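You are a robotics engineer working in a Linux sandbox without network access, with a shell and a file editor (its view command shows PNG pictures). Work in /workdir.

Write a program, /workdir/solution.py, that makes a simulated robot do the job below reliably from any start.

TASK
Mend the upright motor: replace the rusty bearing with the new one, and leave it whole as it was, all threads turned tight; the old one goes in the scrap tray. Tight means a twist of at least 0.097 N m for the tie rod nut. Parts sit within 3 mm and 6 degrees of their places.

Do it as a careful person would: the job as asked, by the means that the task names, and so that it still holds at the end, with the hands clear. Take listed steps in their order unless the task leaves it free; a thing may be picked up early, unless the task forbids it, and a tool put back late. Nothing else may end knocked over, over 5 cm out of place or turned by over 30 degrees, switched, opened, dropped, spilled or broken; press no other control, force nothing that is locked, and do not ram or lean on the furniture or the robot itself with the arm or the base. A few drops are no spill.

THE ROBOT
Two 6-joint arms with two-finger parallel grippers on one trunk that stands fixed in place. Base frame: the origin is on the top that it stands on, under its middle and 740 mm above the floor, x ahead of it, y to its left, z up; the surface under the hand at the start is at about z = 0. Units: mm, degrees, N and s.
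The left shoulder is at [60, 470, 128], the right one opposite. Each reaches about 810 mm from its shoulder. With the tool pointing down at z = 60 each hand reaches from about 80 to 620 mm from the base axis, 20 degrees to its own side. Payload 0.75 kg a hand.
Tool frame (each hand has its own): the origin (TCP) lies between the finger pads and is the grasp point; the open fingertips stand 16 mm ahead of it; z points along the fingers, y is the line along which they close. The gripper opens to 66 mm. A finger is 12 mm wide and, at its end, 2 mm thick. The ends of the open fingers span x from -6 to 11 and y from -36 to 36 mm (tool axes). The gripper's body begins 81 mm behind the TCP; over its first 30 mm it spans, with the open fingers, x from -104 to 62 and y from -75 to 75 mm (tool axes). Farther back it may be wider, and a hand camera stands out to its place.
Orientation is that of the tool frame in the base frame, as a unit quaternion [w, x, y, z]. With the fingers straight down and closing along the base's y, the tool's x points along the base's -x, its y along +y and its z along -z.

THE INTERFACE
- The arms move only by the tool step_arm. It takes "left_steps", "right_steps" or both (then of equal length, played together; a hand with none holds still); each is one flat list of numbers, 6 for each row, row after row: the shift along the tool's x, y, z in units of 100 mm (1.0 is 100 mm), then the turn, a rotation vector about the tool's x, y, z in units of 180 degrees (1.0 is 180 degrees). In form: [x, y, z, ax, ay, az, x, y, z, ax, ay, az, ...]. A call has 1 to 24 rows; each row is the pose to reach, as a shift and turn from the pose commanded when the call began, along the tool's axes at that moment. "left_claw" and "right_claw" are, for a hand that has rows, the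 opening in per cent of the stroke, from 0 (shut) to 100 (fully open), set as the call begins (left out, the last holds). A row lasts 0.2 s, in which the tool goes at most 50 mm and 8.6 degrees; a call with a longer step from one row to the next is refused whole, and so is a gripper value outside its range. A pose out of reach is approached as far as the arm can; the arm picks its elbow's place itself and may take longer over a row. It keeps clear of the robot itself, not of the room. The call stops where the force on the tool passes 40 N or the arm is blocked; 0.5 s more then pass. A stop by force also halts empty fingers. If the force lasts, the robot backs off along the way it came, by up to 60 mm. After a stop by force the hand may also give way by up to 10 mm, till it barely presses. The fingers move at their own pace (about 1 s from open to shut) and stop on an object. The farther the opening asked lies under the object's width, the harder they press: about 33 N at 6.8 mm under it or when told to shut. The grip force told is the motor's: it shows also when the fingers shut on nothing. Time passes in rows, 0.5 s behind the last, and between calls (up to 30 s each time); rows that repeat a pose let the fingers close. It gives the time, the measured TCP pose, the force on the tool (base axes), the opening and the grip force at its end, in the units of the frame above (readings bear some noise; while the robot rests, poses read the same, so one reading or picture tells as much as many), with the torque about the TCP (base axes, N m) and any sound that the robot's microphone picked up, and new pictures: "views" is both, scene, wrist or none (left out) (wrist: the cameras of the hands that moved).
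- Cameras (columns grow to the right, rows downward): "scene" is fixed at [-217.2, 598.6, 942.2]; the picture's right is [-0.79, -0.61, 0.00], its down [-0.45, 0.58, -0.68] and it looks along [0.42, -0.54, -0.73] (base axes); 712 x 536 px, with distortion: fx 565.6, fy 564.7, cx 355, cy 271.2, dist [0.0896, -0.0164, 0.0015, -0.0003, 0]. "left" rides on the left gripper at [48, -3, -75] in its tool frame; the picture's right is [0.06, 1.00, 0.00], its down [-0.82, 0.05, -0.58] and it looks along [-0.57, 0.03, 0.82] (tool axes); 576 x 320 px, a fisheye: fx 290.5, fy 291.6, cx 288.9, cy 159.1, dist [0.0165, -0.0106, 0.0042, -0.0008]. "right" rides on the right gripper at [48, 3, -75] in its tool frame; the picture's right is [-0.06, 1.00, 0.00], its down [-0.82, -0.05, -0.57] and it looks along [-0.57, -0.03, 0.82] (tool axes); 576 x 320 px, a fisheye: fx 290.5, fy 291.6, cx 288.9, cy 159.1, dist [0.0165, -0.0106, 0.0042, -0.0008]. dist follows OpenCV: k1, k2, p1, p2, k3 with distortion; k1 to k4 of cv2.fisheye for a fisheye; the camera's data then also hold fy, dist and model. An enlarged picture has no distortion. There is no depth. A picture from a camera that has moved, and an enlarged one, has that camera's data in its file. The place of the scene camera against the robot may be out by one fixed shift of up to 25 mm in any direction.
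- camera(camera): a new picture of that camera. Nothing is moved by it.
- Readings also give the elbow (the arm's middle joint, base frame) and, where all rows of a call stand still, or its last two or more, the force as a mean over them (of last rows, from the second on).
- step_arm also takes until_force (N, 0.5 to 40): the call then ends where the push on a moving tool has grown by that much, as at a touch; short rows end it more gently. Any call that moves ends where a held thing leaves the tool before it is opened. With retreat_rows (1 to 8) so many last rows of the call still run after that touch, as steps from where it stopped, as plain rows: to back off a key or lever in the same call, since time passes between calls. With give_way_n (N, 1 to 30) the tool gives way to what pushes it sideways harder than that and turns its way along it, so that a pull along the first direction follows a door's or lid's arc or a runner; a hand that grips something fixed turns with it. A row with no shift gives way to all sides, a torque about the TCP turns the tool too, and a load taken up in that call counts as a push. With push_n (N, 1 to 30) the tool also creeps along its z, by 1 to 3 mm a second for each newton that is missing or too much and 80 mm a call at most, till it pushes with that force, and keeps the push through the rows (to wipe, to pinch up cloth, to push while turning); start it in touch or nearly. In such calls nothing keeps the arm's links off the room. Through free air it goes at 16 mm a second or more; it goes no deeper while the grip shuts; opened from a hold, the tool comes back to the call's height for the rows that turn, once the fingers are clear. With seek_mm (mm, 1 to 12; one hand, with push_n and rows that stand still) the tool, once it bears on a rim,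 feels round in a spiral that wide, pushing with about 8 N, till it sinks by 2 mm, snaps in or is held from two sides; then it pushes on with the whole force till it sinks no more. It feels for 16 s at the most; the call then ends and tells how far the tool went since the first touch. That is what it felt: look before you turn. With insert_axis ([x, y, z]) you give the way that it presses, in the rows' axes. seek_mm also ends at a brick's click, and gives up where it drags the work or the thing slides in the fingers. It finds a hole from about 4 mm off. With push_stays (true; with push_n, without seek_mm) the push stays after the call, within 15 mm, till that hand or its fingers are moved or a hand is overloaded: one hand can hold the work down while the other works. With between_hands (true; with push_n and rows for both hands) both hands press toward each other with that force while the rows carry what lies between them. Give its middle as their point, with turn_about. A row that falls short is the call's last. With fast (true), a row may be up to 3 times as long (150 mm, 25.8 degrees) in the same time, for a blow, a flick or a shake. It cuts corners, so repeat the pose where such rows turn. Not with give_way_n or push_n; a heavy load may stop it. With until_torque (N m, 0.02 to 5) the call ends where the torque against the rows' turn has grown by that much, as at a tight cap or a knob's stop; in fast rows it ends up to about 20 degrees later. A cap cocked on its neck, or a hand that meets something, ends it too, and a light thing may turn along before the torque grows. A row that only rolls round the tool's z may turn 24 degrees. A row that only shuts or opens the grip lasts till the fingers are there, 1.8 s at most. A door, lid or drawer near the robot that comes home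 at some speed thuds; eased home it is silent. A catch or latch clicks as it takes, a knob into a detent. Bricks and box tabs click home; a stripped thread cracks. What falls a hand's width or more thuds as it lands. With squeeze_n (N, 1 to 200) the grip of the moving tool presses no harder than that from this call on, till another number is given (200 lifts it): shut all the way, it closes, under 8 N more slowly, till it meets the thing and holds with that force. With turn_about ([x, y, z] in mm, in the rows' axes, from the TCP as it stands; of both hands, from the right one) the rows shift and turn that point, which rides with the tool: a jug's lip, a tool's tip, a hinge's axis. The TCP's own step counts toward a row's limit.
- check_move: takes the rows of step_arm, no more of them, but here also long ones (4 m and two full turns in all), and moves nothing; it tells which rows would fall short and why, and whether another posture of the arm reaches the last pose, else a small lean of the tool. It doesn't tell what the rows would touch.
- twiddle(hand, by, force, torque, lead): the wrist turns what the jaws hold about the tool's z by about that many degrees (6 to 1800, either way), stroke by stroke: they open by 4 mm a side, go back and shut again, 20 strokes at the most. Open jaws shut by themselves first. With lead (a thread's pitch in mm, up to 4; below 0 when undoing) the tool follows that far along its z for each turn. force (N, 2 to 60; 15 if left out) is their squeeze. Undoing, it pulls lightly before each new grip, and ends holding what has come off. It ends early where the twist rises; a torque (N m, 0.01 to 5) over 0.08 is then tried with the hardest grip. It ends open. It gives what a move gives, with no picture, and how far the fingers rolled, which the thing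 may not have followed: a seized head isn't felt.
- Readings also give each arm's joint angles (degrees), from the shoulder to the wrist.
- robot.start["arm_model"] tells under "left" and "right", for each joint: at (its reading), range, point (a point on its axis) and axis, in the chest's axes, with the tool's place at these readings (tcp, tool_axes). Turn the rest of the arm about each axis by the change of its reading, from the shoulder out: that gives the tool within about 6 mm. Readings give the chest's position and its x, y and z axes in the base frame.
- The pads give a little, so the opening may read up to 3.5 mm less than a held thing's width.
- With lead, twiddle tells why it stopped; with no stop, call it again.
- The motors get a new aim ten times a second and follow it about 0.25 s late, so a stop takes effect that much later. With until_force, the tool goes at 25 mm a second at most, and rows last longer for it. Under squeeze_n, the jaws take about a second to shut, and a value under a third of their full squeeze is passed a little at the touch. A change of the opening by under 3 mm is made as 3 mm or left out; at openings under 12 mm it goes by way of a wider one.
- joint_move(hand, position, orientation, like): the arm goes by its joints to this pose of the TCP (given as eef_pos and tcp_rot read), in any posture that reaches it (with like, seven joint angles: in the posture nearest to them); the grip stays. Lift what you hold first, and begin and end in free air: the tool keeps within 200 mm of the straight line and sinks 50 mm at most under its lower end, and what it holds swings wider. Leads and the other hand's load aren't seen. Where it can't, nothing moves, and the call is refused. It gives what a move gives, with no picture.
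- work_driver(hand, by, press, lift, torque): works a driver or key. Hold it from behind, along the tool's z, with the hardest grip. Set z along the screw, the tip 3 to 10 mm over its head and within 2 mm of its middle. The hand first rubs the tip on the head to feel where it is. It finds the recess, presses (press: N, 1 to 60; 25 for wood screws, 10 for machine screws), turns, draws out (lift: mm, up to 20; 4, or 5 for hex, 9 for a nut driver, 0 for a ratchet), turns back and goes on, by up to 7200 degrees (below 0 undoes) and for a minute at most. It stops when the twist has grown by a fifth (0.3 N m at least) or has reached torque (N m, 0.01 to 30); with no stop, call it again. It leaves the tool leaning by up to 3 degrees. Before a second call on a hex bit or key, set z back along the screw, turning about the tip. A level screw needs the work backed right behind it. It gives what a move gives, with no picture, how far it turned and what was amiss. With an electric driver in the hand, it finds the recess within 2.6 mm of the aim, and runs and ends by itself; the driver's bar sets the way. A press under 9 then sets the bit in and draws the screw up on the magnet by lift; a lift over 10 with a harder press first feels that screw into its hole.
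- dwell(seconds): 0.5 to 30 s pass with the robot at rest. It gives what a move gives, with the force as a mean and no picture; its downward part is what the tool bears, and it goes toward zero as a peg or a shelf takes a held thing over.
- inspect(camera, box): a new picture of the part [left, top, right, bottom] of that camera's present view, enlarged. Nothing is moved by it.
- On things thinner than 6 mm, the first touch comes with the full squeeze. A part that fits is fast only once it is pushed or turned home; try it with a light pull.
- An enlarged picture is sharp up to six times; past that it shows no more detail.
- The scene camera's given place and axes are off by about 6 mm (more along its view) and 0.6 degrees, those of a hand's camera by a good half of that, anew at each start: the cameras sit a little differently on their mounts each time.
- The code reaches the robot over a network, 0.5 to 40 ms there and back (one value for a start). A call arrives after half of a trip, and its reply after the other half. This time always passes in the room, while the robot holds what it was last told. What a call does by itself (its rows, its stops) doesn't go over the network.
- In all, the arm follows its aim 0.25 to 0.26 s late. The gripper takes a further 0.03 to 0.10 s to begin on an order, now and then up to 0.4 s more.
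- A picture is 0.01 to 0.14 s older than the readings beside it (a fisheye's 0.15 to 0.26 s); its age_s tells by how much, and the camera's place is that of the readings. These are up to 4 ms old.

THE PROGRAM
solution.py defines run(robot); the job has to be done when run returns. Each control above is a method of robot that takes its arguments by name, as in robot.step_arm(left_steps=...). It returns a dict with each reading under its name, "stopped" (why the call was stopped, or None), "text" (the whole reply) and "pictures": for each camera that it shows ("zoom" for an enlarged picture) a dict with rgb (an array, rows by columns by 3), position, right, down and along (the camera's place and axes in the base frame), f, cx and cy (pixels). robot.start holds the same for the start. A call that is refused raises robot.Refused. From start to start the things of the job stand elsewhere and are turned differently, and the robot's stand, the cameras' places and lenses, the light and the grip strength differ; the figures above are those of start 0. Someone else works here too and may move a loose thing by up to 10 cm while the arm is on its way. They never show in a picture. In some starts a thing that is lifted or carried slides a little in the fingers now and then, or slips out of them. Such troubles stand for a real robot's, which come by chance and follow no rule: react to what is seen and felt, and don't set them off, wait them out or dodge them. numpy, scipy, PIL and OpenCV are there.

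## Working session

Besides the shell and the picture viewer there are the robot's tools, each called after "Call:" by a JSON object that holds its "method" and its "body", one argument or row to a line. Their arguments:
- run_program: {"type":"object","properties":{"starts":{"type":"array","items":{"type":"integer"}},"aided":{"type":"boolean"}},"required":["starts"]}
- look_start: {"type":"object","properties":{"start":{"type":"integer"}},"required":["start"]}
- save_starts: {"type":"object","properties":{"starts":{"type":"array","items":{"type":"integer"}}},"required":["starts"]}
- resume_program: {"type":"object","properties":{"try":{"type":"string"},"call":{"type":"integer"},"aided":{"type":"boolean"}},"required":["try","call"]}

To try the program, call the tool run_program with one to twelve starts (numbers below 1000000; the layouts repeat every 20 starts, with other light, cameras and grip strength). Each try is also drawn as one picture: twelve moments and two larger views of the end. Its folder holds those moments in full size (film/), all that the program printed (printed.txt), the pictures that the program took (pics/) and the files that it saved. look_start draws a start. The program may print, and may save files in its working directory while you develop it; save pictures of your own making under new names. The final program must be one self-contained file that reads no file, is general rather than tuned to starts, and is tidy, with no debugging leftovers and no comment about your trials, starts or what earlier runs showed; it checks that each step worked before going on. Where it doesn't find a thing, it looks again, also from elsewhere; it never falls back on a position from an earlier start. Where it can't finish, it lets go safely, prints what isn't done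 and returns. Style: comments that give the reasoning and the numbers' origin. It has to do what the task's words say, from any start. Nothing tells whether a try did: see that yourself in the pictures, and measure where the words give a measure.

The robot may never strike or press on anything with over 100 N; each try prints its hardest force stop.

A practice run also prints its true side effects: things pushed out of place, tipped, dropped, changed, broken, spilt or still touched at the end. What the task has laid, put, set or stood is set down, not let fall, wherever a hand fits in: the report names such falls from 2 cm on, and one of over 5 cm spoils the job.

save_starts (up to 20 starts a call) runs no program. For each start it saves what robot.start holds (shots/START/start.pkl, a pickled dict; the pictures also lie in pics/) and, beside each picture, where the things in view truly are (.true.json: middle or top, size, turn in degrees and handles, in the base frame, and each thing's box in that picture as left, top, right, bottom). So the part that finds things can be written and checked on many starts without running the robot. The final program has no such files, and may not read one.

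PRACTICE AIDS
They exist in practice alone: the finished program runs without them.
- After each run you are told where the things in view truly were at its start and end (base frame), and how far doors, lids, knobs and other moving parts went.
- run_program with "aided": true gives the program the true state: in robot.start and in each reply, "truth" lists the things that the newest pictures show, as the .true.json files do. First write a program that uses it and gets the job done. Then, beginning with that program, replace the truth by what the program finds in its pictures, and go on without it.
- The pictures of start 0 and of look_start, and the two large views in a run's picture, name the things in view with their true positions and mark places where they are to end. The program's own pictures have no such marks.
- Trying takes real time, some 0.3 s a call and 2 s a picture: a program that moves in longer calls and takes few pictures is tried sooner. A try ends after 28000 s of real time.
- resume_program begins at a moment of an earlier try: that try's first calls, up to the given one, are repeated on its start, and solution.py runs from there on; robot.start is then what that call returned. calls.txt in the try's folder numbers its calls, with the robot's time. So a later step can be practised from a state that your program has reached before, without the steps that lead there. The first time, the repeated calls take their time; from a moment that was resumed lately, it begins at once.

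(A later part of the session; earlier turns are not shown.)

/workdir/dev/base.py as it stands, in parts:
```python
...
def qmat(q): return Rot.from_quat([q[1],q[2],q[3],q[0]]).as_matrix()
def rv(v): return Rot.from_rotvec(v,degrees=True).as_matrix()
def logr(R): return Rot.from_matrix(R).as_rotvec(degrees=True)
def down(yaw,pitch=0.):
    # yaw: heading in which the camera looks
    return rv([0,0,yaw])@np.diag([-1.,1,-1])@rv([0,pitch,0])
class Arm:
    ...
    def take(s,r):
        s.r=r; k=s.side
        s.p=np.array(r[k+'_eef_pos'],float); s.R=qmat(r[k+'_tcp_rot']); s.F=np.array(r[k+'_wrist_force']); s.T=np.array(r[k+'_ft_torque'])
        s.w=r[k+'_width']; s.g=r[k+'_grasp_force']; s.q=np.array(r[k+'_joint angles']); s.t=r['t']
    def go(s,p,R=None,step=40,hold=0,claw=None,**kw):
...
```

View /workdir/pics/a.png

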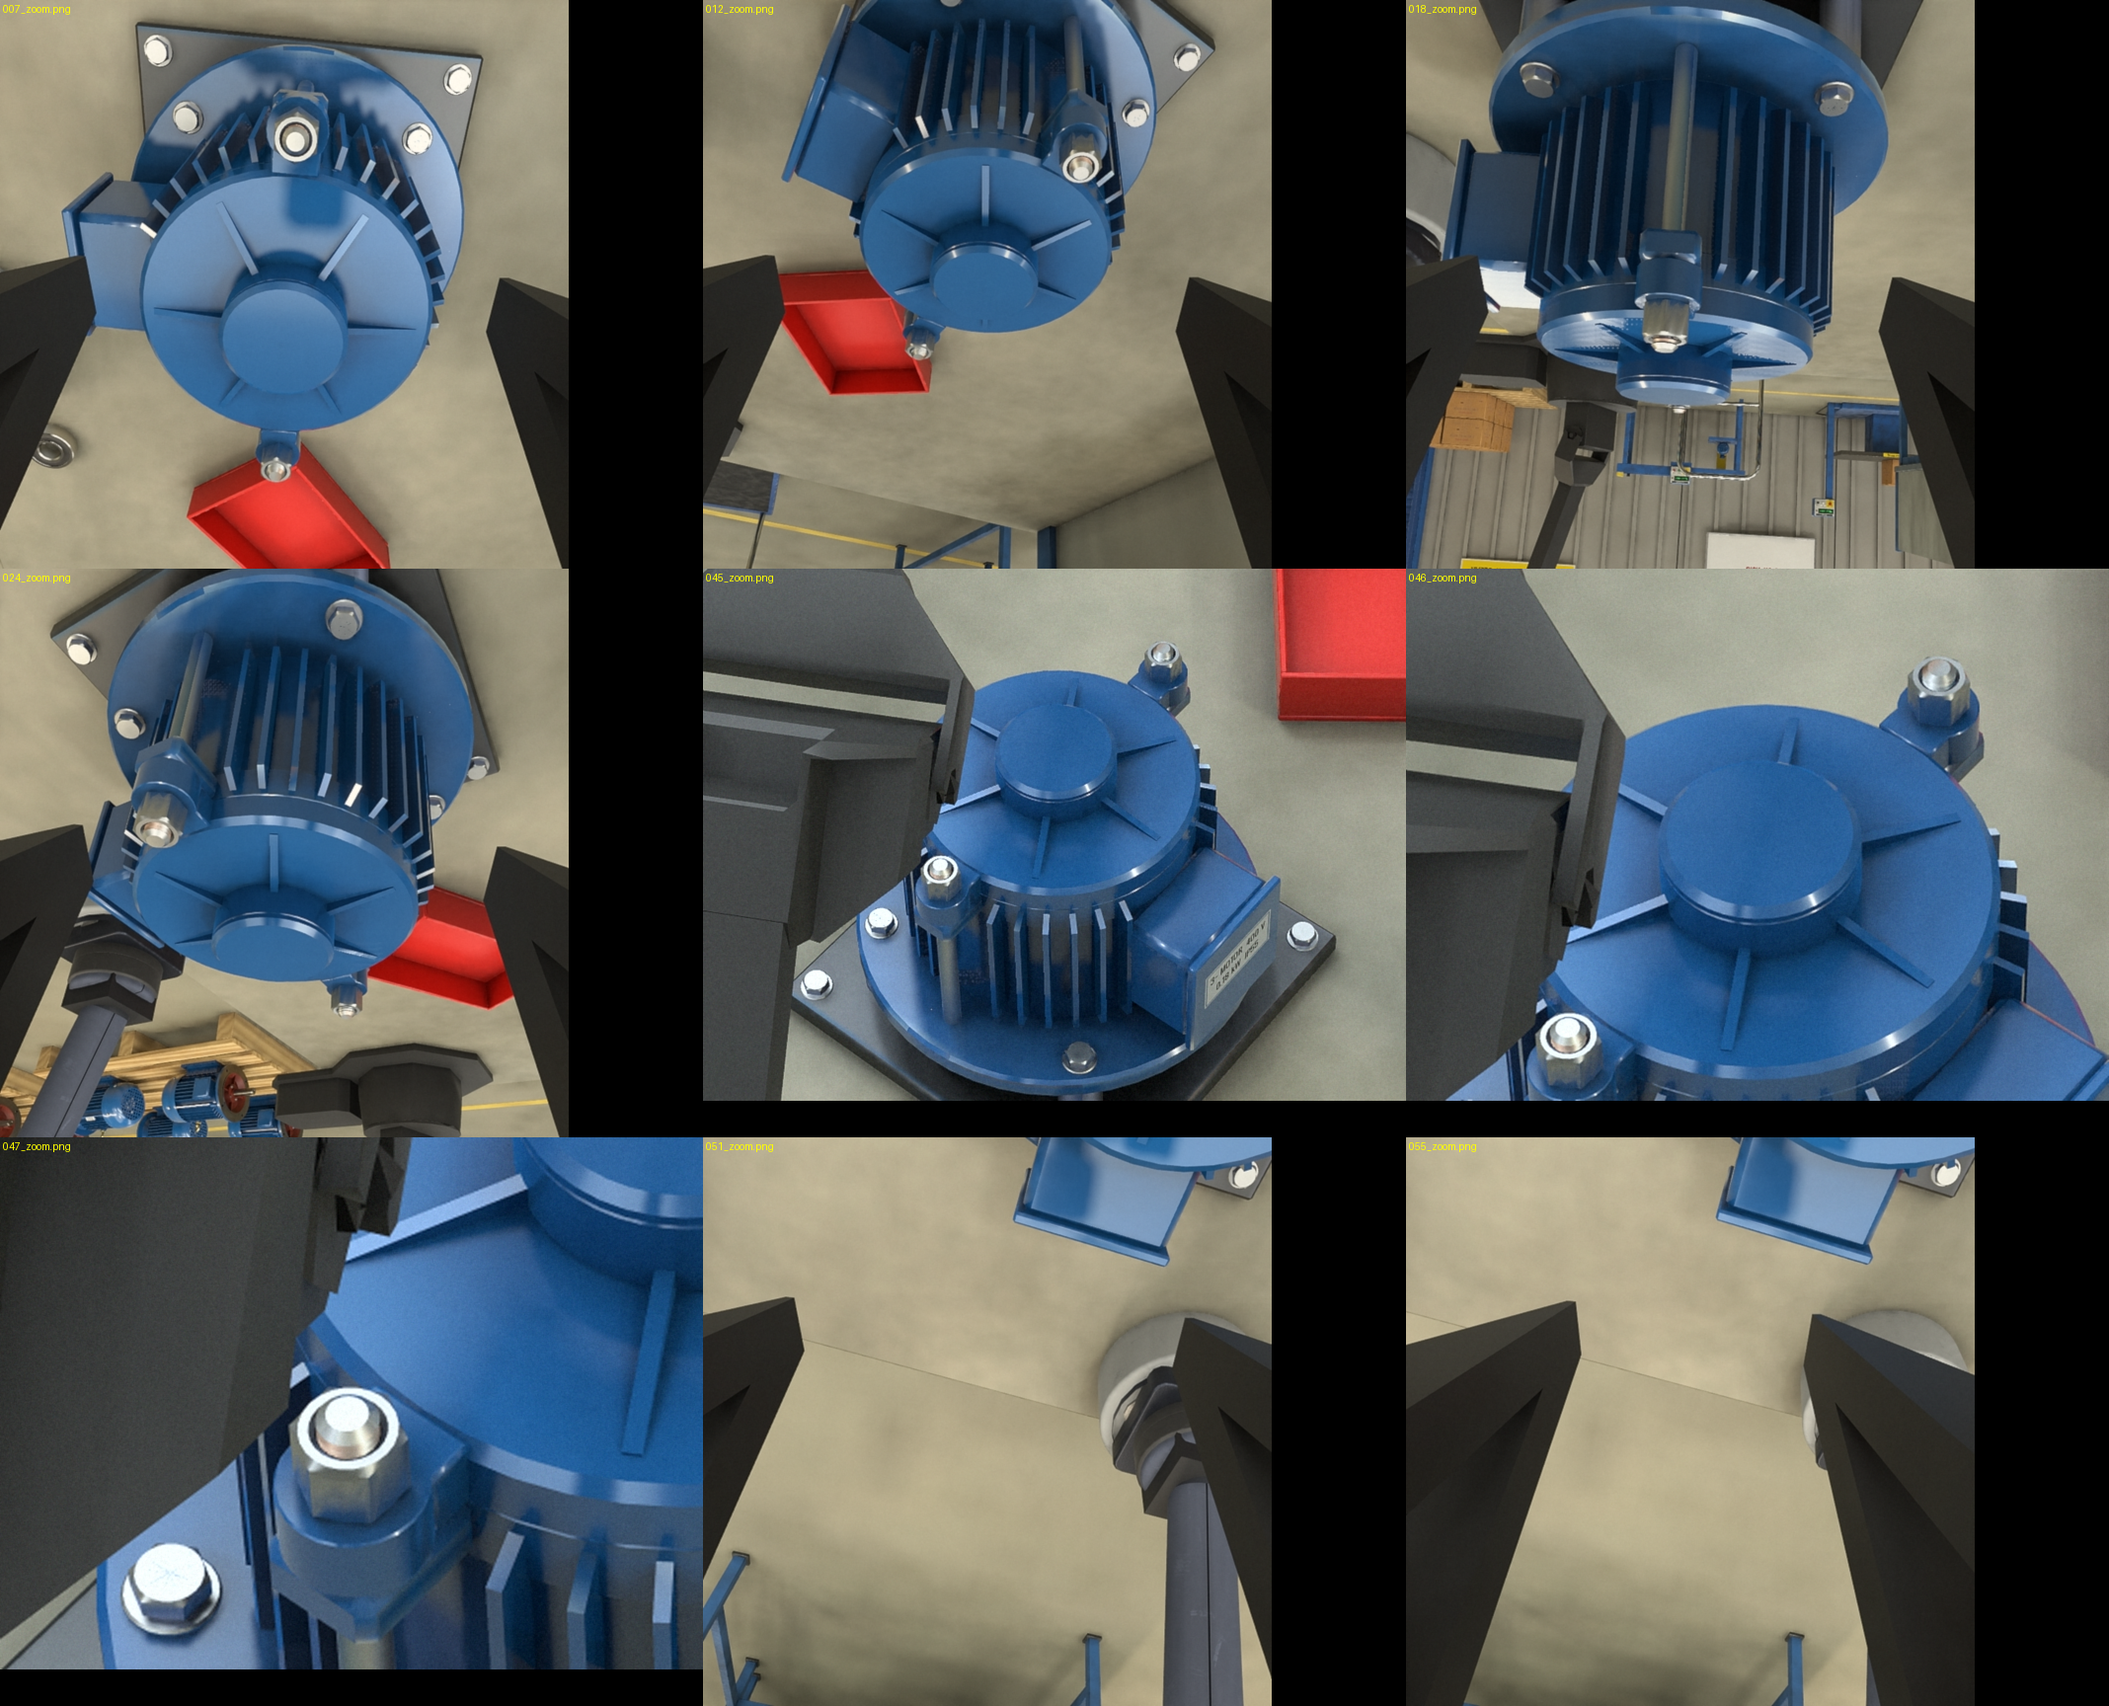

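```bash
cd /workdir; cat > dev/ba.py <<'E'
from base import *
from scipy.optimize import least_squares
log=pickle.load(open('/workdir/runs/006_start0/log.pkl','rb'))
Z=[l for l in log if l['tag']=='zoom']; S=[l for l in log if l['tag']=='scene']
obs=[(Z[0],[('pb',-1,1,159,51),('pb',1,1,464,80),('fb',-1,1,189,120),('fb',1,1,423,141),('rod',0,1,299,143),('rod',0,-1,279,476),('pc',-1,1,138,23),('pc',1,1,490,58),('hub',0,0,286,345),('rib',180,0,157,314),('rib',0,0,421,333),('rib',120,0,222,206),('rib',60,0,371,219)]),
(Z[1],[('pb',1,1,491,58),('fb',1,1,439,115),('rod',0,1,382,174),('rod',0,-1,219,357),('hub',0,0,285,286),('rib',120,0,286,168),('rib',60,0,392,226),('rib',180,0,180,214),('rib',0,0,377,302),('rib',240,0,194,297)]),
(Z[2],[('fb',-1,1,133,86),('fb',1,1,435,106),('rod',0,1,262,352),('rod',0,-1,276,416),('hub',0,0,270,399)]),
(Z[3],[('pb',-1,1,81,83),('pb',1,-1,485,203),('fb',-1,1,129,158),('fb',1,1,347,56),('fb',1,-1,443,242),('rod',0,1,158,273),('rod',0,-1,351,449),('hub',0,0,276,389),('rib',60,0,278,269),('rib',120,0,157,309),('rib',0,0,398,325)])]
def P(k,a,b,d):
    if k=='pb': return [a*d[0],b*d[0],d[1]]
    if k=='fb': return [a*d[2],b*d[2],d[3]]
    if k=='rod': return [0,b*68,d[4]]
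    if k=='pc': return [a*d[5],b*d[5],d[6]]
    if k=='hub': return [0,0,153]
    if k=='rib': return [d[7]*np.cos(np.radians(a)),d[7]*np.sin(np.radians(a)),d[8]]
def res(x):
    d=x[:9]; out=[]
    for i,(l,pts) in enumerate(obs):
        pic=l['pic']; R=np.array([pic['right'],pic['down'],pic['along']]).T; R=rv(x[9+6*i:12+6*i])@R; c=pic['position']+x[12+6*i:15+6*i]
        for k,a,b,u,v in pts:
            X=R.T@(np.array(P(k,a,b,d))+[200,100,0]-c); out+=[pic['cx']+pic['f']*X[0]/X[2]-u,pic['cy']+pic['f']*X[1]/X[2]-v]
    return out
s=least_squares(res,np.r_[70,12,48,45,150,80,8,50,140,np.zeros(24)])
print(s.x[:9]); print(s.x[9:].reshape(-1,6)); print(np.std(s.fun))
pickle.dump(s.x[9:].reshape(-1,6),open('/workdir/dev/ba0.pkl','wb'))
for l in Z[:4]: print(l['q'],l['pic']['f'],l['pic']['cx'],l['pic']['cy'])
E
cd dev; python3 ba.py; python3 -c "
import pickle
for s in (0,1,5):
    d=pickle.load(open(f'/workdir/shots/{s}/start.pkl','rb'))
    for side in ('left','right'):
        print({k:v for k,v in d['arm_model'][side].items() if k in('at','point','tcp')})
        from base import *
        p=d['pictures'][side]; R=qmat(d[side+'_tcp_rot']); np.set_printoptions(precision=4)
        print(R.T@(p['position']-d[side+'_eef_pos']), R.T@p['right'],R.T@p['along'],p['f'],p['cx'],p['cy'],p['dist'])
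"
```

```text
[ 73.14  16.38  52.29  55.15 150.24  83.35  13.21  50.08 138.29]
[[-0.44  1.14  0.7   3.9   1.91 -0.73]
 [-0.67  0.73  0.69  2.04  2.95  2.66]
 [-0.75  1.    0.99  3.57 -4.65 -0.12]
 [-0.92  1.54  0.54  3.36 -2.51 -2.91]]
0.9059376885169835
[ 64.8  -2.9   0.   87.1   0.   96.  -24.7] 588.4 317.6 390.3
[ 76.7 -29.9   0.  113.2  -6.6  74.3  14.9] 589.3 303.9 389.8
[ 27.1 -32.4   0.  141.5  46.8  59.5 -86. ] 589.3 303.9 389.8
[ 38.4  -6.3   0.  102.5  24.1  82.2 -86. ] 588.7 314.9 390.4
{'at': [59.69, 11.13, 0.0, 61.16, 0.06, 109.03, 59.36], 'point': [[60.0, 470.0, -48.0], [60.0, 470.0, 0.0], [60.0, 470.0, 0.0], [118.7, 369.6, 282.9], [214.9, 205.1, 343.7], [262.9, 122.8, 374.2], [261.6, 124.9, 269.5]], 'tcp': [260.5, 126.7, 174.5]}
[ 48.5784  -3.0879 -74.7962] [0.0599 0.9982 0.0019] [-0.5744  0.0329  0.8179] 290.5 288.9 159.1 [ 0.0165 -0.0106  0.0042 -0.0008]
{'at': [60.72, 22.66, 0.0, 43.74, 0.08, 114.82, 60.25], 'point': [[60.0, -470.0, -48.0], [60.0, -470.0, 0.0], [60.0, -470.0, 0.0], [143.4, -321.3, 253.9], [233.0, -161.4, 334.0], [277.8, -81.5, 374.1], [276.6, -83.3, 269.3]], 'tcp': [275.6, -85.0, 174.4]}
[ 47.4254   2.3303 -74.58  ] [-0.0603  0.9982  0.0013] [-0.5737 -0.0357  0.8182] 290.5 288.9 159.1 [ 0.0165 -0.0106  0.0042 -0.0008]
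{'at': [0.31, -19.05, 0.0, 91.12, -0.08, 109.01, 0.18], 'point': [[60.0, 470.0, -48.0], [60.0, 470.0, 0.0], [60.0, 470.0, 0.0], [18.4, 470.2, 303.0], [208.7, 469.2, 364.6], [303.8, 468.7, 395.4], [301.8, 468.8, 290.7]], 'tcp': [300.1, 469.0, 195.7]}
[ 48.0464  -2.4446 -74.6522] [0.0606 0.9982 0.0004] [-0.5738  0.0345  0.8183] 290.5 288.9 159.1 [ 0.0165 -0.0106  0.0042 -0.0008]
{'at': [13.07, -6.75, 0.0, 83.03, 0.02, 104.75, 12.93], 'point': [[60.0, -470.0, -48.0], [60.0, -470.0, 0.0], [60.0, -470.0, 0.0], [83.3, -464.6, 305.0], [272.5, -420.7, 352.4], [367.1, -398.7, 376.1], [365.3, -399.1, 271.4]], 'tcp': [363.7, -399.4, 176.4]}
[ 49.0475   2.6961 -74.7405] [-0.0602  0.9982 -0.0004] [-0.5752 -0.0344  0.8172] 290.5 288.9 159.1 [ 0.0165 -0.0106  0.0042 -0.0008]
{'at': [50.09, 9.82, 0.0, 62.91, 0.03, 108.51, 49.86], 'point': [[60.0, 470.0, -48.0], [60.0, 470.0, 0.0], [60.0, 470.0, 0.0], [130.5, 385.8, 285.5], [253.0, 239.3, 344.9], [314.3, 166.0, 374.6], [312.8, 167.7, 269.8]], 'tcp': [311.5, 169.3, 174.9]}
[ 47.834   -3.4893 -74.7015] [0.0594 0.9983 0.0002] [-0.5744  0.0341  0.8179] 290.5 288.9 159.1 [ 0.0165 -0.0106  0.0042 -0.0008]
{'at': [61.74, 36.85, 0.0, 18.78, 0.1, 125.63, 61.23], 'point': [[60.0, -470.0, -48.0], [60.0, -470.0, 0.0], [60.0, -470.0, 0.0], [167.8, -269.6, 204.4], [245.9, -124.1, 317.3], [285.0, -51.4, 373.7], [283.8, -53.4, 269.0]], 'tcp': [282.8, -55.2, 174.0]}
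[ 47.5272   2.722  -75.0862] [-0.0594  0.9982  0.0011] [-0.5729 -0.035   0.8188] 290.5 288.9 159.1 [ 0.0165 -0.0106  0.0042 -0.0008]
```

```bash
cd /workdir; cat >> dev/base.py <<'E'

class Kin:
    def __init__(s,robot_start,side):
        m=robot_start['arm_model'][side]; s.ix=[0,1,3,4,5,6]
        s.at=np.array(m['at'])[s.ix]; s.lim=np.array(m['range'])[s.ix]
        ch=np.array(robot_start['chest position'])
        s.pt=np.array(m['point'])[s.ix]+ch; ax=np.array(m['axis'])[s.ix]; s.ax=ax/np.linalg.norm(ax,axis=1)[:,None]
        s.p0=np.array(m['tcp'])+ch; s.R0=Rot.from_matrix(np.array(m['tool_axes']).T).as_matrix()
    def fk(s,q,jac=False):
        R=np.eye(3); t=np.zeros(3); A=[];P=[]
        for i in range(6):
            A.append(R@s.ax[i]); P.append(R@s.pt[i]+t)
            Q=rv(s.ax[i]*(q[i]-s.at[i])); t=R@(s.pt[i]-Q@s.pt[i])+t; R=R@Q
        p=R@s.p0+t; R=R@s.R0
        if not jac: return p,R
        A=np.array(A); return p,R,np.vstack([np.cross(A,p-np.array(P)).T*np.pi/180,A.T])
    def ik(s,p,R,q):
        q=np.array(q,float)
        for _ in range(40):
            p1,R1,J=s.fk(q,True); e=np.r_[p-p1,logr(R@R1.T)]
            if np.abs(e).max()<1e-3: break
            d=np.linalg.solve(J.T@J+1e-3*np.eye(6),J.T@e); q+=d*min(1,25/np.abs(d).max())
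        return q
class Rec:
    def __init__(s,robot): s.r=robot; s.start=robot.start; s.Refused=robot.Refused; s.calls=[]
    def __getattr__(s,n):
        def f(**kw):
            r=getattr(s.r,n)(**kw); s.calls.append((n,kw,r)); return r
        return f
    def save(s): pickle.dump((s.start,s.calls),open('calls.pkl','wb'))
E
cat > solution.py <<'E'
import sys; sys.path.insert(0,'/workdir/dev')
from base import *
def run(robot):
    robot=Rec(robot)
    b=Arm(robot,'right'); b.go((300,-400,320))
    a=Arm(robot,'left'); K=Kin(robot.start,'left'); out=[]
    def rec(tag): out.append((tag,a.t,a.cp,a.cR,a.p,a.R,a.q,a.F,a.T,a.r.get('left_mean force')))
    rec('start')
    a.go((200,60,200),down(-70)); rec('move')
    for i in range(14): a.take(robot.dwell(seconds=0.5 if i<8 else 3)); rec('dwell')
    q0=K.ik(a.cp,a.cR,a.q[K.ix])
    for s in [.25,.5,.75,1,1.25,1.5,2,2.5,2,1.5,1,.5,0,-.5,-1,-1.5,-2,-2.5,0]:
        a.go(*K.fk(q0+s*np.array([1,1,-1,1,1,1]))); rec('sweep')
    rng=np.random.default_rng(0)
    for i in range(40):
        a.go(*K.fk(q0+rng.normal(size=6)*[.6,.8,1.2,.6,.6,.6]),hold=i%3); rec('rand')
    pickle.dump(out,open('out.pkl','wb')); robot.save()
E
```

```text
(no output)
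```

Call:
{"method": "run_program", "body": {
  "starts": [0,3,7],
  "aided": true
}}

```text
start 0: the program ran to its end; ended at 84 s after 75 calls; force stops 0; side effects: none; picture: runs/007_start0/film.png
truly, at the start (base frame, mm): ribbed end shield middle [200.0, 100.0, 139.0], turned -90.0 degrees; new bearing middle [27.0, -95.0, 6.0], turned -101.0 degrees; tie rod nut middle [200.0, 168.0, 142.0], turned -90.0 degrees; tie rod nut middle [200.0, 32.0, 142.0], turned -90.0 degrees; scrap tray top [213.0, -157.0, 4.0], turned -52.0 degrees; scrap tray middle [213.0, -157.0, 16.0], turned -52.0 degrees; leaflet middle [567.0, 304.0, 133.0], turned -88.0 degrees
truly, at the end (base frame, mm): ribbed end shield middle [200.0, 100.0, 139.0], turned -90.0 degrees; new bearing middle [27.0, -95.0, 6.0], turned -101.0 degrees; tie rod nut middle [200.0, 168.0, 142.0], turned -90.0 degrees; tie rod nut middle [200.0, 32.0, 142.0], turned -90.0 degrees; scrap tray top [213.0, -157.0, 4.0], turned -52.0 degrees; scrap tray middle [213.0, -157.0, 16.0], turned -52.0 degrees; leaflet middle [567.0, 304.0, 133.0], turned -88.0 degrees

start 3: the program ran to its end; ended at 84 s after 75 calls; force stops 0; side effects: none; picture: runs/007_start3/film.png
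truly, at the start (base frame, mm): ribbed end shield middle [150.0, 50.0, 139.0], turned -90.0 degrees; new bearing middle [132.0, -89.0, 6.0], turned -54.0 degrees; tie rod nut middle [150.0, 118.0, 142.0], turned -90.0 degrees; tie rod nut middle [150.0, -18.0, 142.0], turned -90.0 degrees; scrap tray top [200.0, -250.0, 4.0], turned -90.0 degrees; scrap tray middle [200.0, -250.0, 16.0], turned -90.0 degrees; leaflet middle [481.0, 256.0, 133.0], turned -93.0 degrees
truly, at the end (base frame, mm): ribbed end shield middle [150.0, 50.0, 139.0], turned -90.0 degrees; new bearing middle [132.0, -89.0, 6.0], turned -54.0 degrees; tie rod nut middle [150.0, 118.0, 142.0], turned -90.0 degrees; tie rod nut middle [150.0, -18.0, 142.0], turned -90.0 degrees; scrap tray top [200.0, -250.0, 4.0], turned -90.0 degrees; leaflet middle [481.0, 256.0, 133.0], turned -93.0 degrees; scrap tray middle [200.0, -250.0, 16.0], turned -90.0 degrees

start 7: the program ran to its end; ended at 84 s after 75 calls; force stops 0; side effects: none; picture: runs/007_start7/film.png
truly, at the start (base frame, mm): ribbed end shield middle [200.0, 100.0, 139.0], turned -90.0 degrees; new bearing middle [133.0, -52.0, 6.0], turned 50.0 degrees; tie rod nut middle [200.0, 168.0, 142.0], turned -90.0 degrees; tie rod nut middle [200.0, 32.0, 142.0], turned -90.0 degrees; scrap tray top [250.0, -200.0, 4.0], turned -90.0 degrees; scrap tray middle [250.0, -200.0, 16.0], turned -90.0 degrees; leaflet middle [439.0, 403.0, 133.0], turned -77.0 degrees
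truly, at the end (base frame, mm): ribbed end shield middle [200.0, 100.0, 139.0], turned -90.0 degrees; new bearing middle [133.0, -52.0, 6.0], turned 50.0 degrees; tie rod nut middle [200.0, 168.0, 142.0], turned -90.0 degrees; tie rod nut middle [200.0, 32.0, 142.0], turned -90.0 degrees; scrap tray top [250.0, -200.0, 4.0], turned -90.0 degrees; scrap tray middle [250.0, -200.0, 16.0], turned -90.0 degrees; leaflet middle [439.0, 403.0, 133.0], turned -77.0 degrees
```

```bash
ls /workdir/runs
```

```text
002_start1
003_start1
004_start0
005_start0
006_start0
007_start0
007_start3
007_start7
```

```bash
cd /workdir/dev; cat > ident.py <<'E'
from base import *
import matplotlib; matplotlib.use('Agg'); import matplotlib.pyplot as plt
fig,ax=plt.subplots(5,6,figsize=(20,13))
for n,s in enumerate((0,3,7)):
    out=pickle.load(open(f'../runs/007_start{s}/out.pkl','rb')); st,_=pickle.load(open(f'../runs/007_start{s}/calls.pkl','rb')); K=Kin(st,'left')
    D=[];TA=[];Q=[];QC=[];E=[]
    for tag,t,cp,cR,p,R,q,F,T,mF in out[1:]:
        q=q[K.ix]; qc=K.ik(cp,cR,q); p1,R1,J=K.fk(q,True); J[:3]*=180/np.pi/1000
        E.append(np.r_[p-p1,logr(R@R1.T)]); D.append(qc-q); TA.append(J.T@np.r_[F,T]); Q.append(q); QC.append(qc)
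    D,TA,Q,QC,E=map(np.array,(D,TA,Q,QC,E)); print('fk err',E.mean(0),E.std(0))
    for j in range(6):
        ax[0,j].plot(D[:,j],TA[:,j],'.'); c=np.polyfit(D[:,j],TA[:,j],1); print(j,c,np.std(TA[:,j]-np.polyval(c,D[:,j])),end=' | ')
        ax[1,j].plot(QC[15:34,j]-QC[0,j],Q[15:34,j]-QC[0,j],'.-')
        ax[2+n,j].plot(QC[:,j],'.-'); ax[2+n,j].plot(Q[:,j],'.-')
    print()
plt.tight_layout(); plt.savefig('../pics/a.png',dpi=90)
E
python3 ident.py
```

```text
Traceback (most recent call last):
  File "/workdir/dev/ident.py", line 2, in <module>
    import matplotlib; matplotlib.use('Agg'); import matplotlib.pyplot as plt
    ^^^^^^^^^^^^^^^^^
ModuleNotFoundError: No module named 'matplotlib'
```

```bash
cd /workdir/dev; cat > plot.py <<'E'
import numpy as np, cv2
COL=[(200,60,20),(20,120,230),(30,160,30),(160,30,160),(0,0,0),(0,170,170)]
class Fig:
    def __init__(s,r,c,w=300,h=210): s.r,s.c,s.w,s.h=r,c,w,h; s.d={}
    def plot(s,i,j,x,y=None,line=True):
        if y is None: x,y=np.arange(len(x)),x
        s.d.setdefault((i,j),[]).append((np.array(x,float),np.array(y,float),line))
    def save(s,f='/workdir/pics/a.png'):
        im=np.full((s.r*s.h,s.c*s.w,3),255,np.uint8)
        for (i,j),L in s.d.items():
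            X=np.concatenate([l[0] for l in L]);Y=np.concatenate([l[1] for l in L])
            x0,x1,y0,y1=np.nanmin(X),np.nanmax(X)+1e-9,np.nanmin(Y),np.nanmax(Y)+1e-9; ox,oy=j*s.w+45,i*s.h+5; W,H=s.w-55,s.h-22
            cv2.rectangle(im,(ox,oy),(ox+W,oy+H),(180,180,180))
            if y0<0<y1: yy=int(oy+H*y1/(y1-y0)); cv2.line(im,(ox,yy),(ox+W,yy),(210,210,210))
            for t,p in((f'{y1:.2f}',(ox-45,oy+10)),(f'{y0:.2f}',(ox-45,oy+H)),(f'{x0:.2f}',(ox,oy+H+13)),(f'{x1:.2f}',(ox+W-40,oy+H+13))): cv2.putText(im,t,p,0,.38,(0,0,0),1,16)
            for k,(x,y,line) in enumerate(L):
                ok=np.isfinite(x+y); P=np.c_[ox+(x-x0)/(x1-x0)*W,oy+H-(y-y0)/(y1-y0)*H][ok].astype(int)
                if line: cv2.polylines(im,[P],False,COL[k%6],1,16)
                for p in P: cv2.circle(im,tuple(int(v) for v in p),2,COL[k%6],-1)
        cv2.imwrite(f,im)
E
sed -i -e '/matplotlib/d' -e 's/^fig,ax=.*/from plot import Fig; f=Fig(5,6)/' -e "s/ax\[\([^]]*\)\].plot(/f.plot(\1,/g" -e "s/,'\.')/,False)/g" -e "s/,'\.-')/)/g" -e 's/^plt.tight.*/f.save()/' ident.py; python3 ident.py
```

```text
fk err [ 0.03  0.   -0.14  0.    0.    0.  ] [0.25 0.17 0.27 0.07 0.05 0.06]
0 [-0.61 -0.11] 0.24068817299373158 | 1 [-0.16  0.13] 0.8369490796934216 | 2 [-4.13 -0.13] 1.1093522484703022 | 3 [-0.46  0.11] 0.13710401084844206 | 4 [ 0.34 -0.02] 1.3842812445930028 | 5 [-0.21 -0.04] 0.04323599511097173 | 
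fk err [ 0.07  0.14  0.08 -0.    0.    0.01] [0.26 0.17 0.31 0.07 0.06 0.07]
0 [-0.59 -0.11] 0.1900528301857181 | 1 [0.17 0.3 ] 0.6724571351281365 | 2 [-3.63 -1.  ] 1.0292917622656825 | 3 [-0.19  0.02] 0.13355523789510293 | 4 [ 1.44 -0.47] 1.2255039367354792 | 5 [-0.26 -0.02] 0.038258219396346375 | 
fk err [ 0.11  0.13 -0.08  0.   -0.    0.02] [0.26 0.18 0.27 0.07 0.05 0.06]
0 [-0.71 -0.03] 0.2219989510146075 | 1 [-0.33  0.06] 0.8647549045067201 | 2 [-3.86  0.23] 1.0589828994204535 | 3 [-0.22  0.03] 0.16928427683576955 | 4 [0.46 0.05] 1.2934296775209884 | 5 [-0.26 -0.01] 0.0475750232671104 | 
```

View /workdir/pics/a.png

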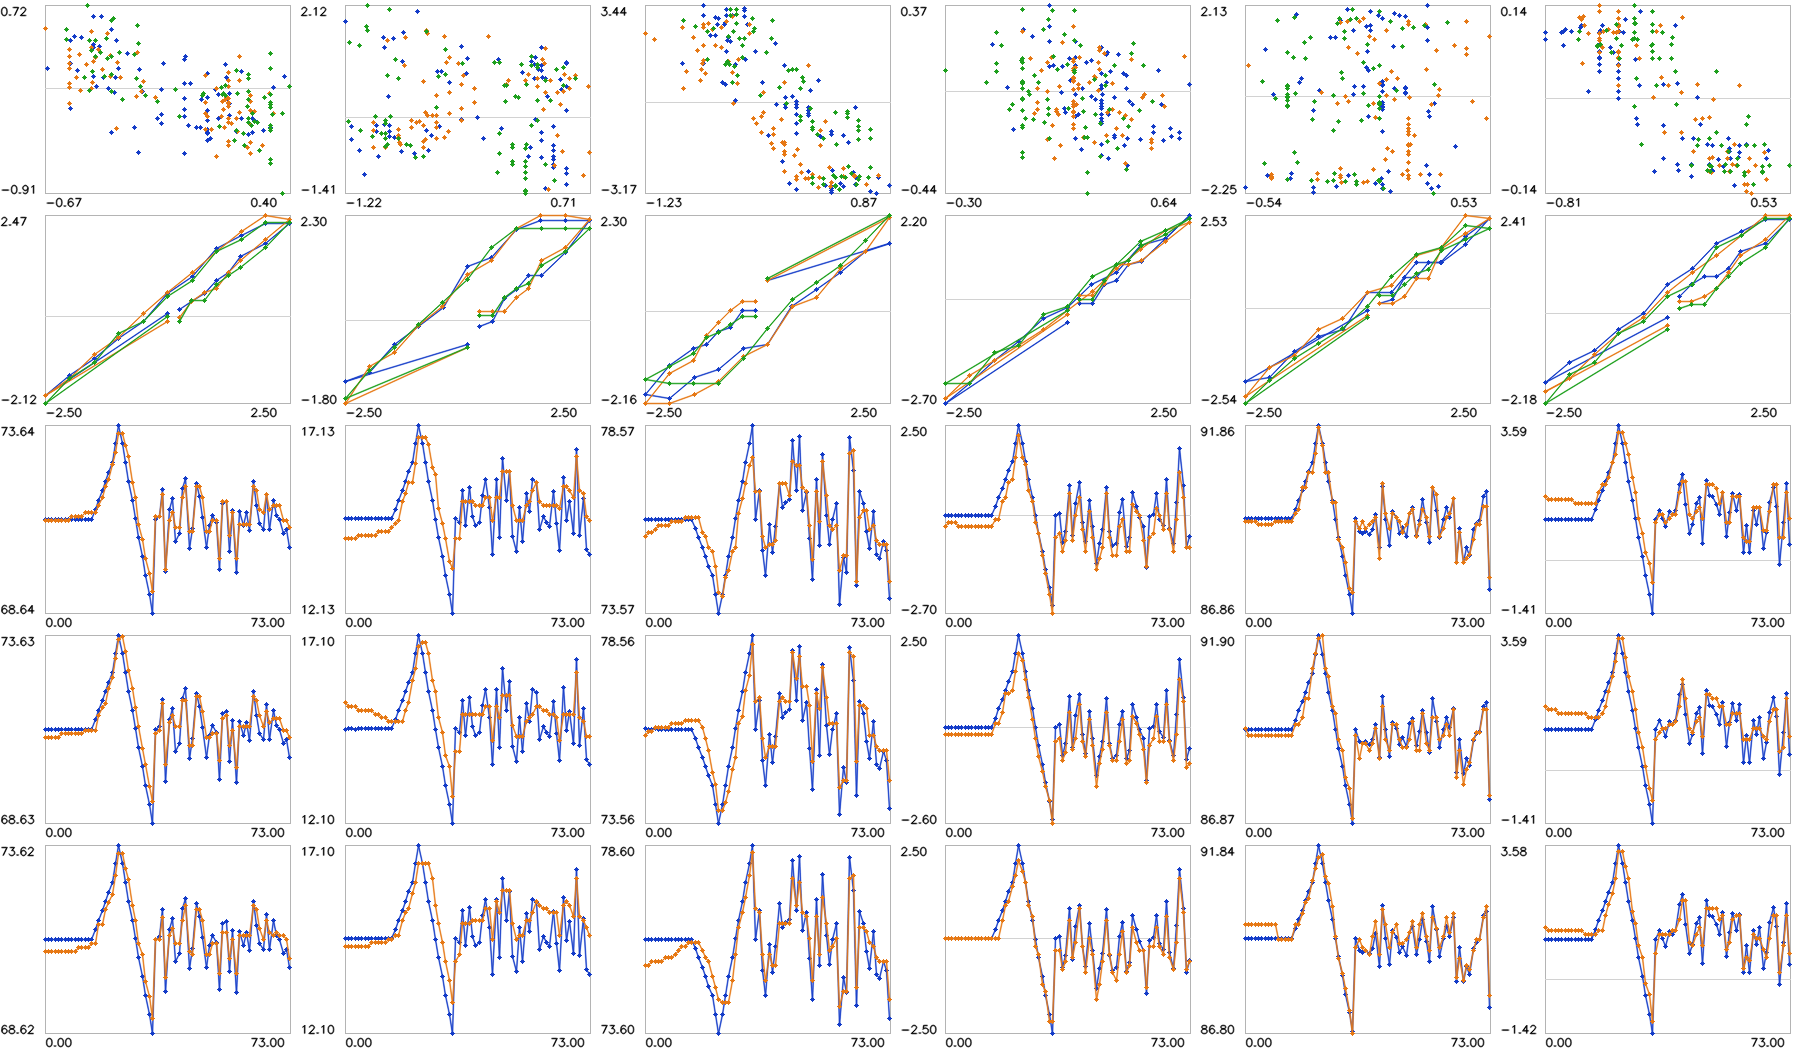

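```bash
cd /workdir; python3 - <<'E'
from PIL import Image
import numpy as np
a=Image.open('runs/006_start0/pics/018_zoom.png').crop((20,0,520,440)).resize((1000,880),Image.BICUBIC)
b=Image.open('runs/006_start0/pics/012_zoom.png').crop((60,0,540,400)).resize((960,800),Image.BICUBIC)
M=Image.new('RGB',(1960,880)); M.paste(a,(0,0)); M.paste(b,(1000,0))
M=Image.fromarray((255*(np.array(M)/255)**0.7).astype('uint8')); M.save('pics/a.png')
E
```

```text
(no output)
```

View /workdir/pics/a.png

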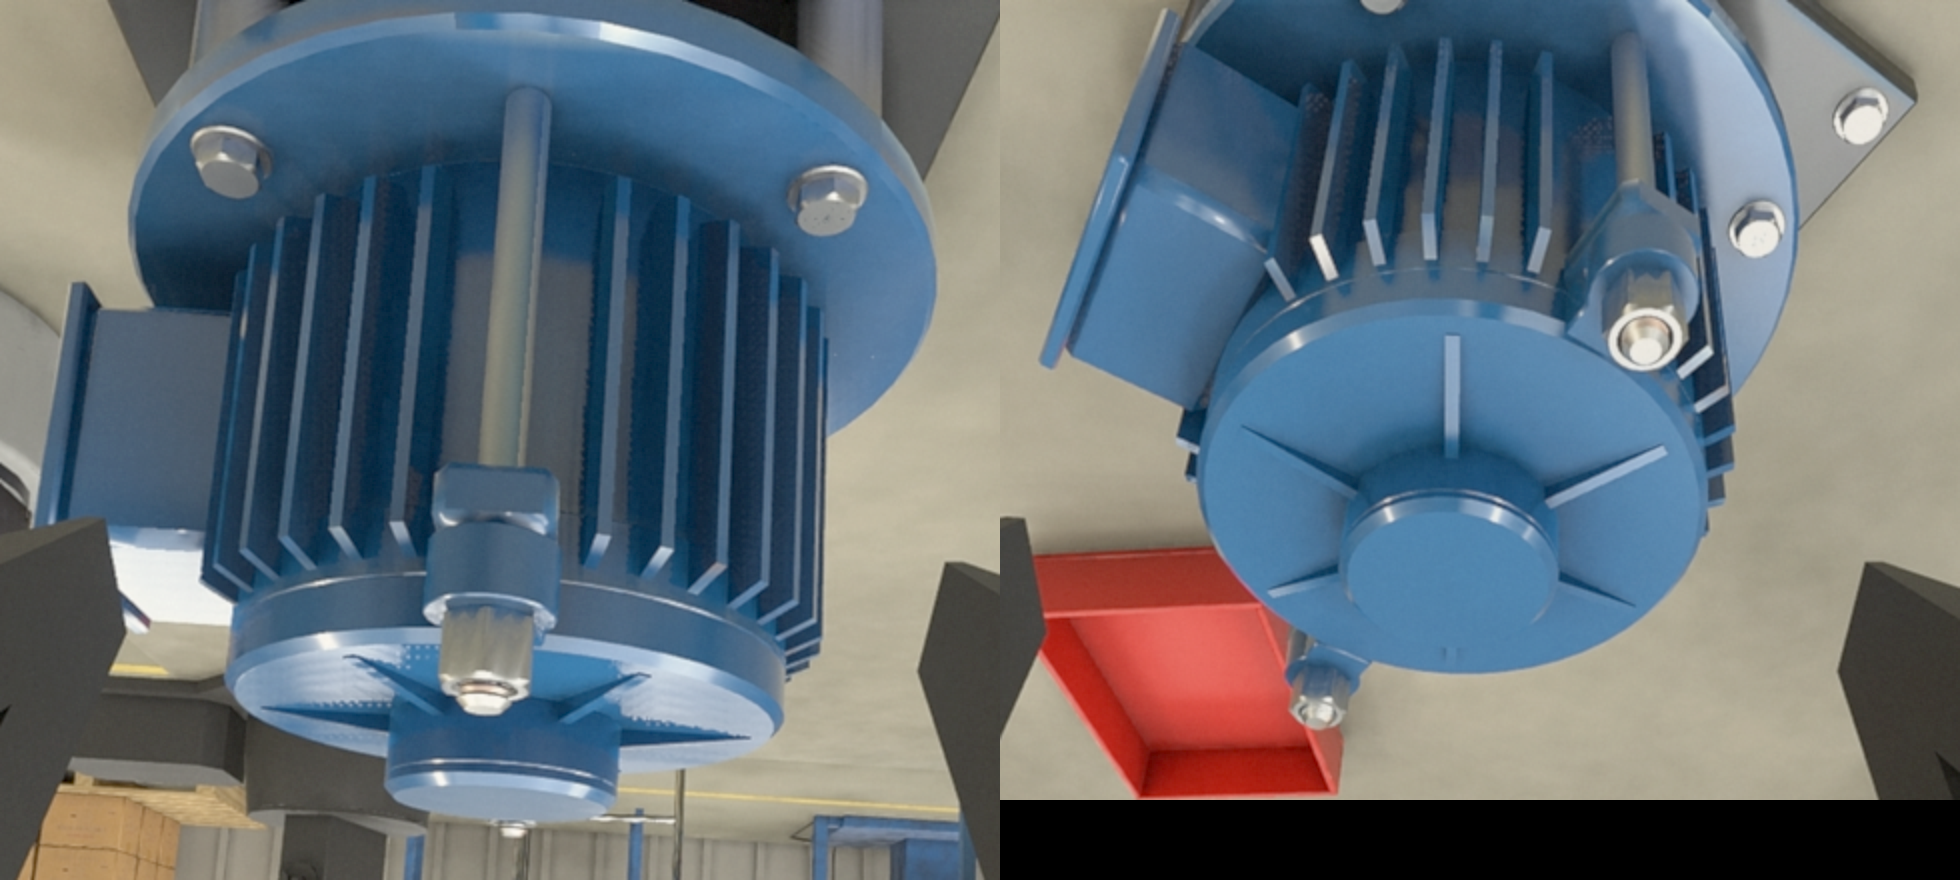

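```bash
cd /workdir/dev; cat > tri.py <<'E'
from base import *
log=pickle.load(open('/workdir/runs/006_start0/log.pkl','rb')); Z=[l for l in log if l['tag']=='zoom']; X=pickle.load(open('ba0.pkl','rb'))
def ray(i,u,v):
    pic=Z[i]['pic']; R=rv(X[i,:3])@np.array([pic['right'],pic['down'],pic['along']]).T; c=pic['position']+X[i,3:]-[200,100,0]
    d=R@[(u-pic['cx'])/pic['f'],(v-pic['cy'])/pic['f'],1]; return c,d/np.linalg.norm(d)
def tri(a,b):
    rs=[ray(2,a[0]/2+20,a[1]/2),ray(1,(b[0]-1000)/2+60,b[1]/2)]
    A=sum(np.eye(3)-np.outer(d,d) for c,d in rs); P=np.linalg.solve(A,sum((np.eye(3)-np.outer(d,d))@c for c,d in rs))
    print(P,'r %.1f a %.1f'%(np.hypot(*P[:2]),np.degrees(np.arctan2(P[1],P[0]))))
for a,b in [((398,523),(1543,230)),((337,528),(1487,217)),((285,537),(1428,214)),((246,550),(1370,221)),((220,567),(1316,238)),((203,583),(1270,262)),
 ((408,553),(1533,272)),((353,556),(1486,262)),((305,567),(1431,259)),((428,168),(1546,53)),((369,179),(1496,42)),((75,283),(1163,10)),((35,527),(1115,158)),((527,100),(1628,45)),((442,713),(1452,457)),((560,722),(1548,503)),((603,537),(1708,349))]: tri(a,b)
def onz(i,u,v,z):
    c,d=ray(i,u,v); P=c+d*(z-c[2])/d[2]; print('z',P,'r %.1f'%np.hypot(*P[:2]))
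onz(1,(1452-1000)/2+60,314/2,137.5); onz(1,(1452-1000)/2+60,512/2,153); onz(1,(1790-1000)/2+60,200/2,50); onz(2,560/2+20,28/2,50)
E
python3 tri.py
```

```text
[-16.11  60.06 120.11] r 62.2 a 105.0
[-26.27  56.66 120.2 ] r 62.5 a 114.9
[-35.74  51.24 120.16] r 62.5 a 124.9
[-44.03  44.04 120.07] r 62.3 a 135.0
[-50.94  35.34 120.2 ] r 62.0 a 145.2
[-56.46  26.02 120.28] r 62.2 a 155.3
[-14.53  53.76 122.94] r 55.7 a 105.1
[-23.54  51.12 123.23] r 56.3 a 114.7
[-32.5   46.22 123.73] r 56.5 a 125.1
[-16.1   60.36  58.21] r 62.5 a 104.9
[-26.36  56.56  58.17] r 62.4 a 115.0
[-88.08  25.84  61.34] r 91.8 a 163.7
[-88.46  24.79 111.48] r 91.9 a 164.3
[ 0.01 68.29 50.98] r 68.3 a 90.0
[-11.09  19.39 140.57] r 22.3 a 119.8
[ 11.51  20.46 141.48] r 23.5 a 60.6
[ 19.66  61.05 123.84] r 64.1 a 72.2
z [-27.26  46.9  137.5 ] r 54.2
z [ -9.16  17.15 153.  ] r 19.4
z [55.88 60.23 50.  ] r 82.2
z [ 4.79 82.27 50.  ] r 82.4
```

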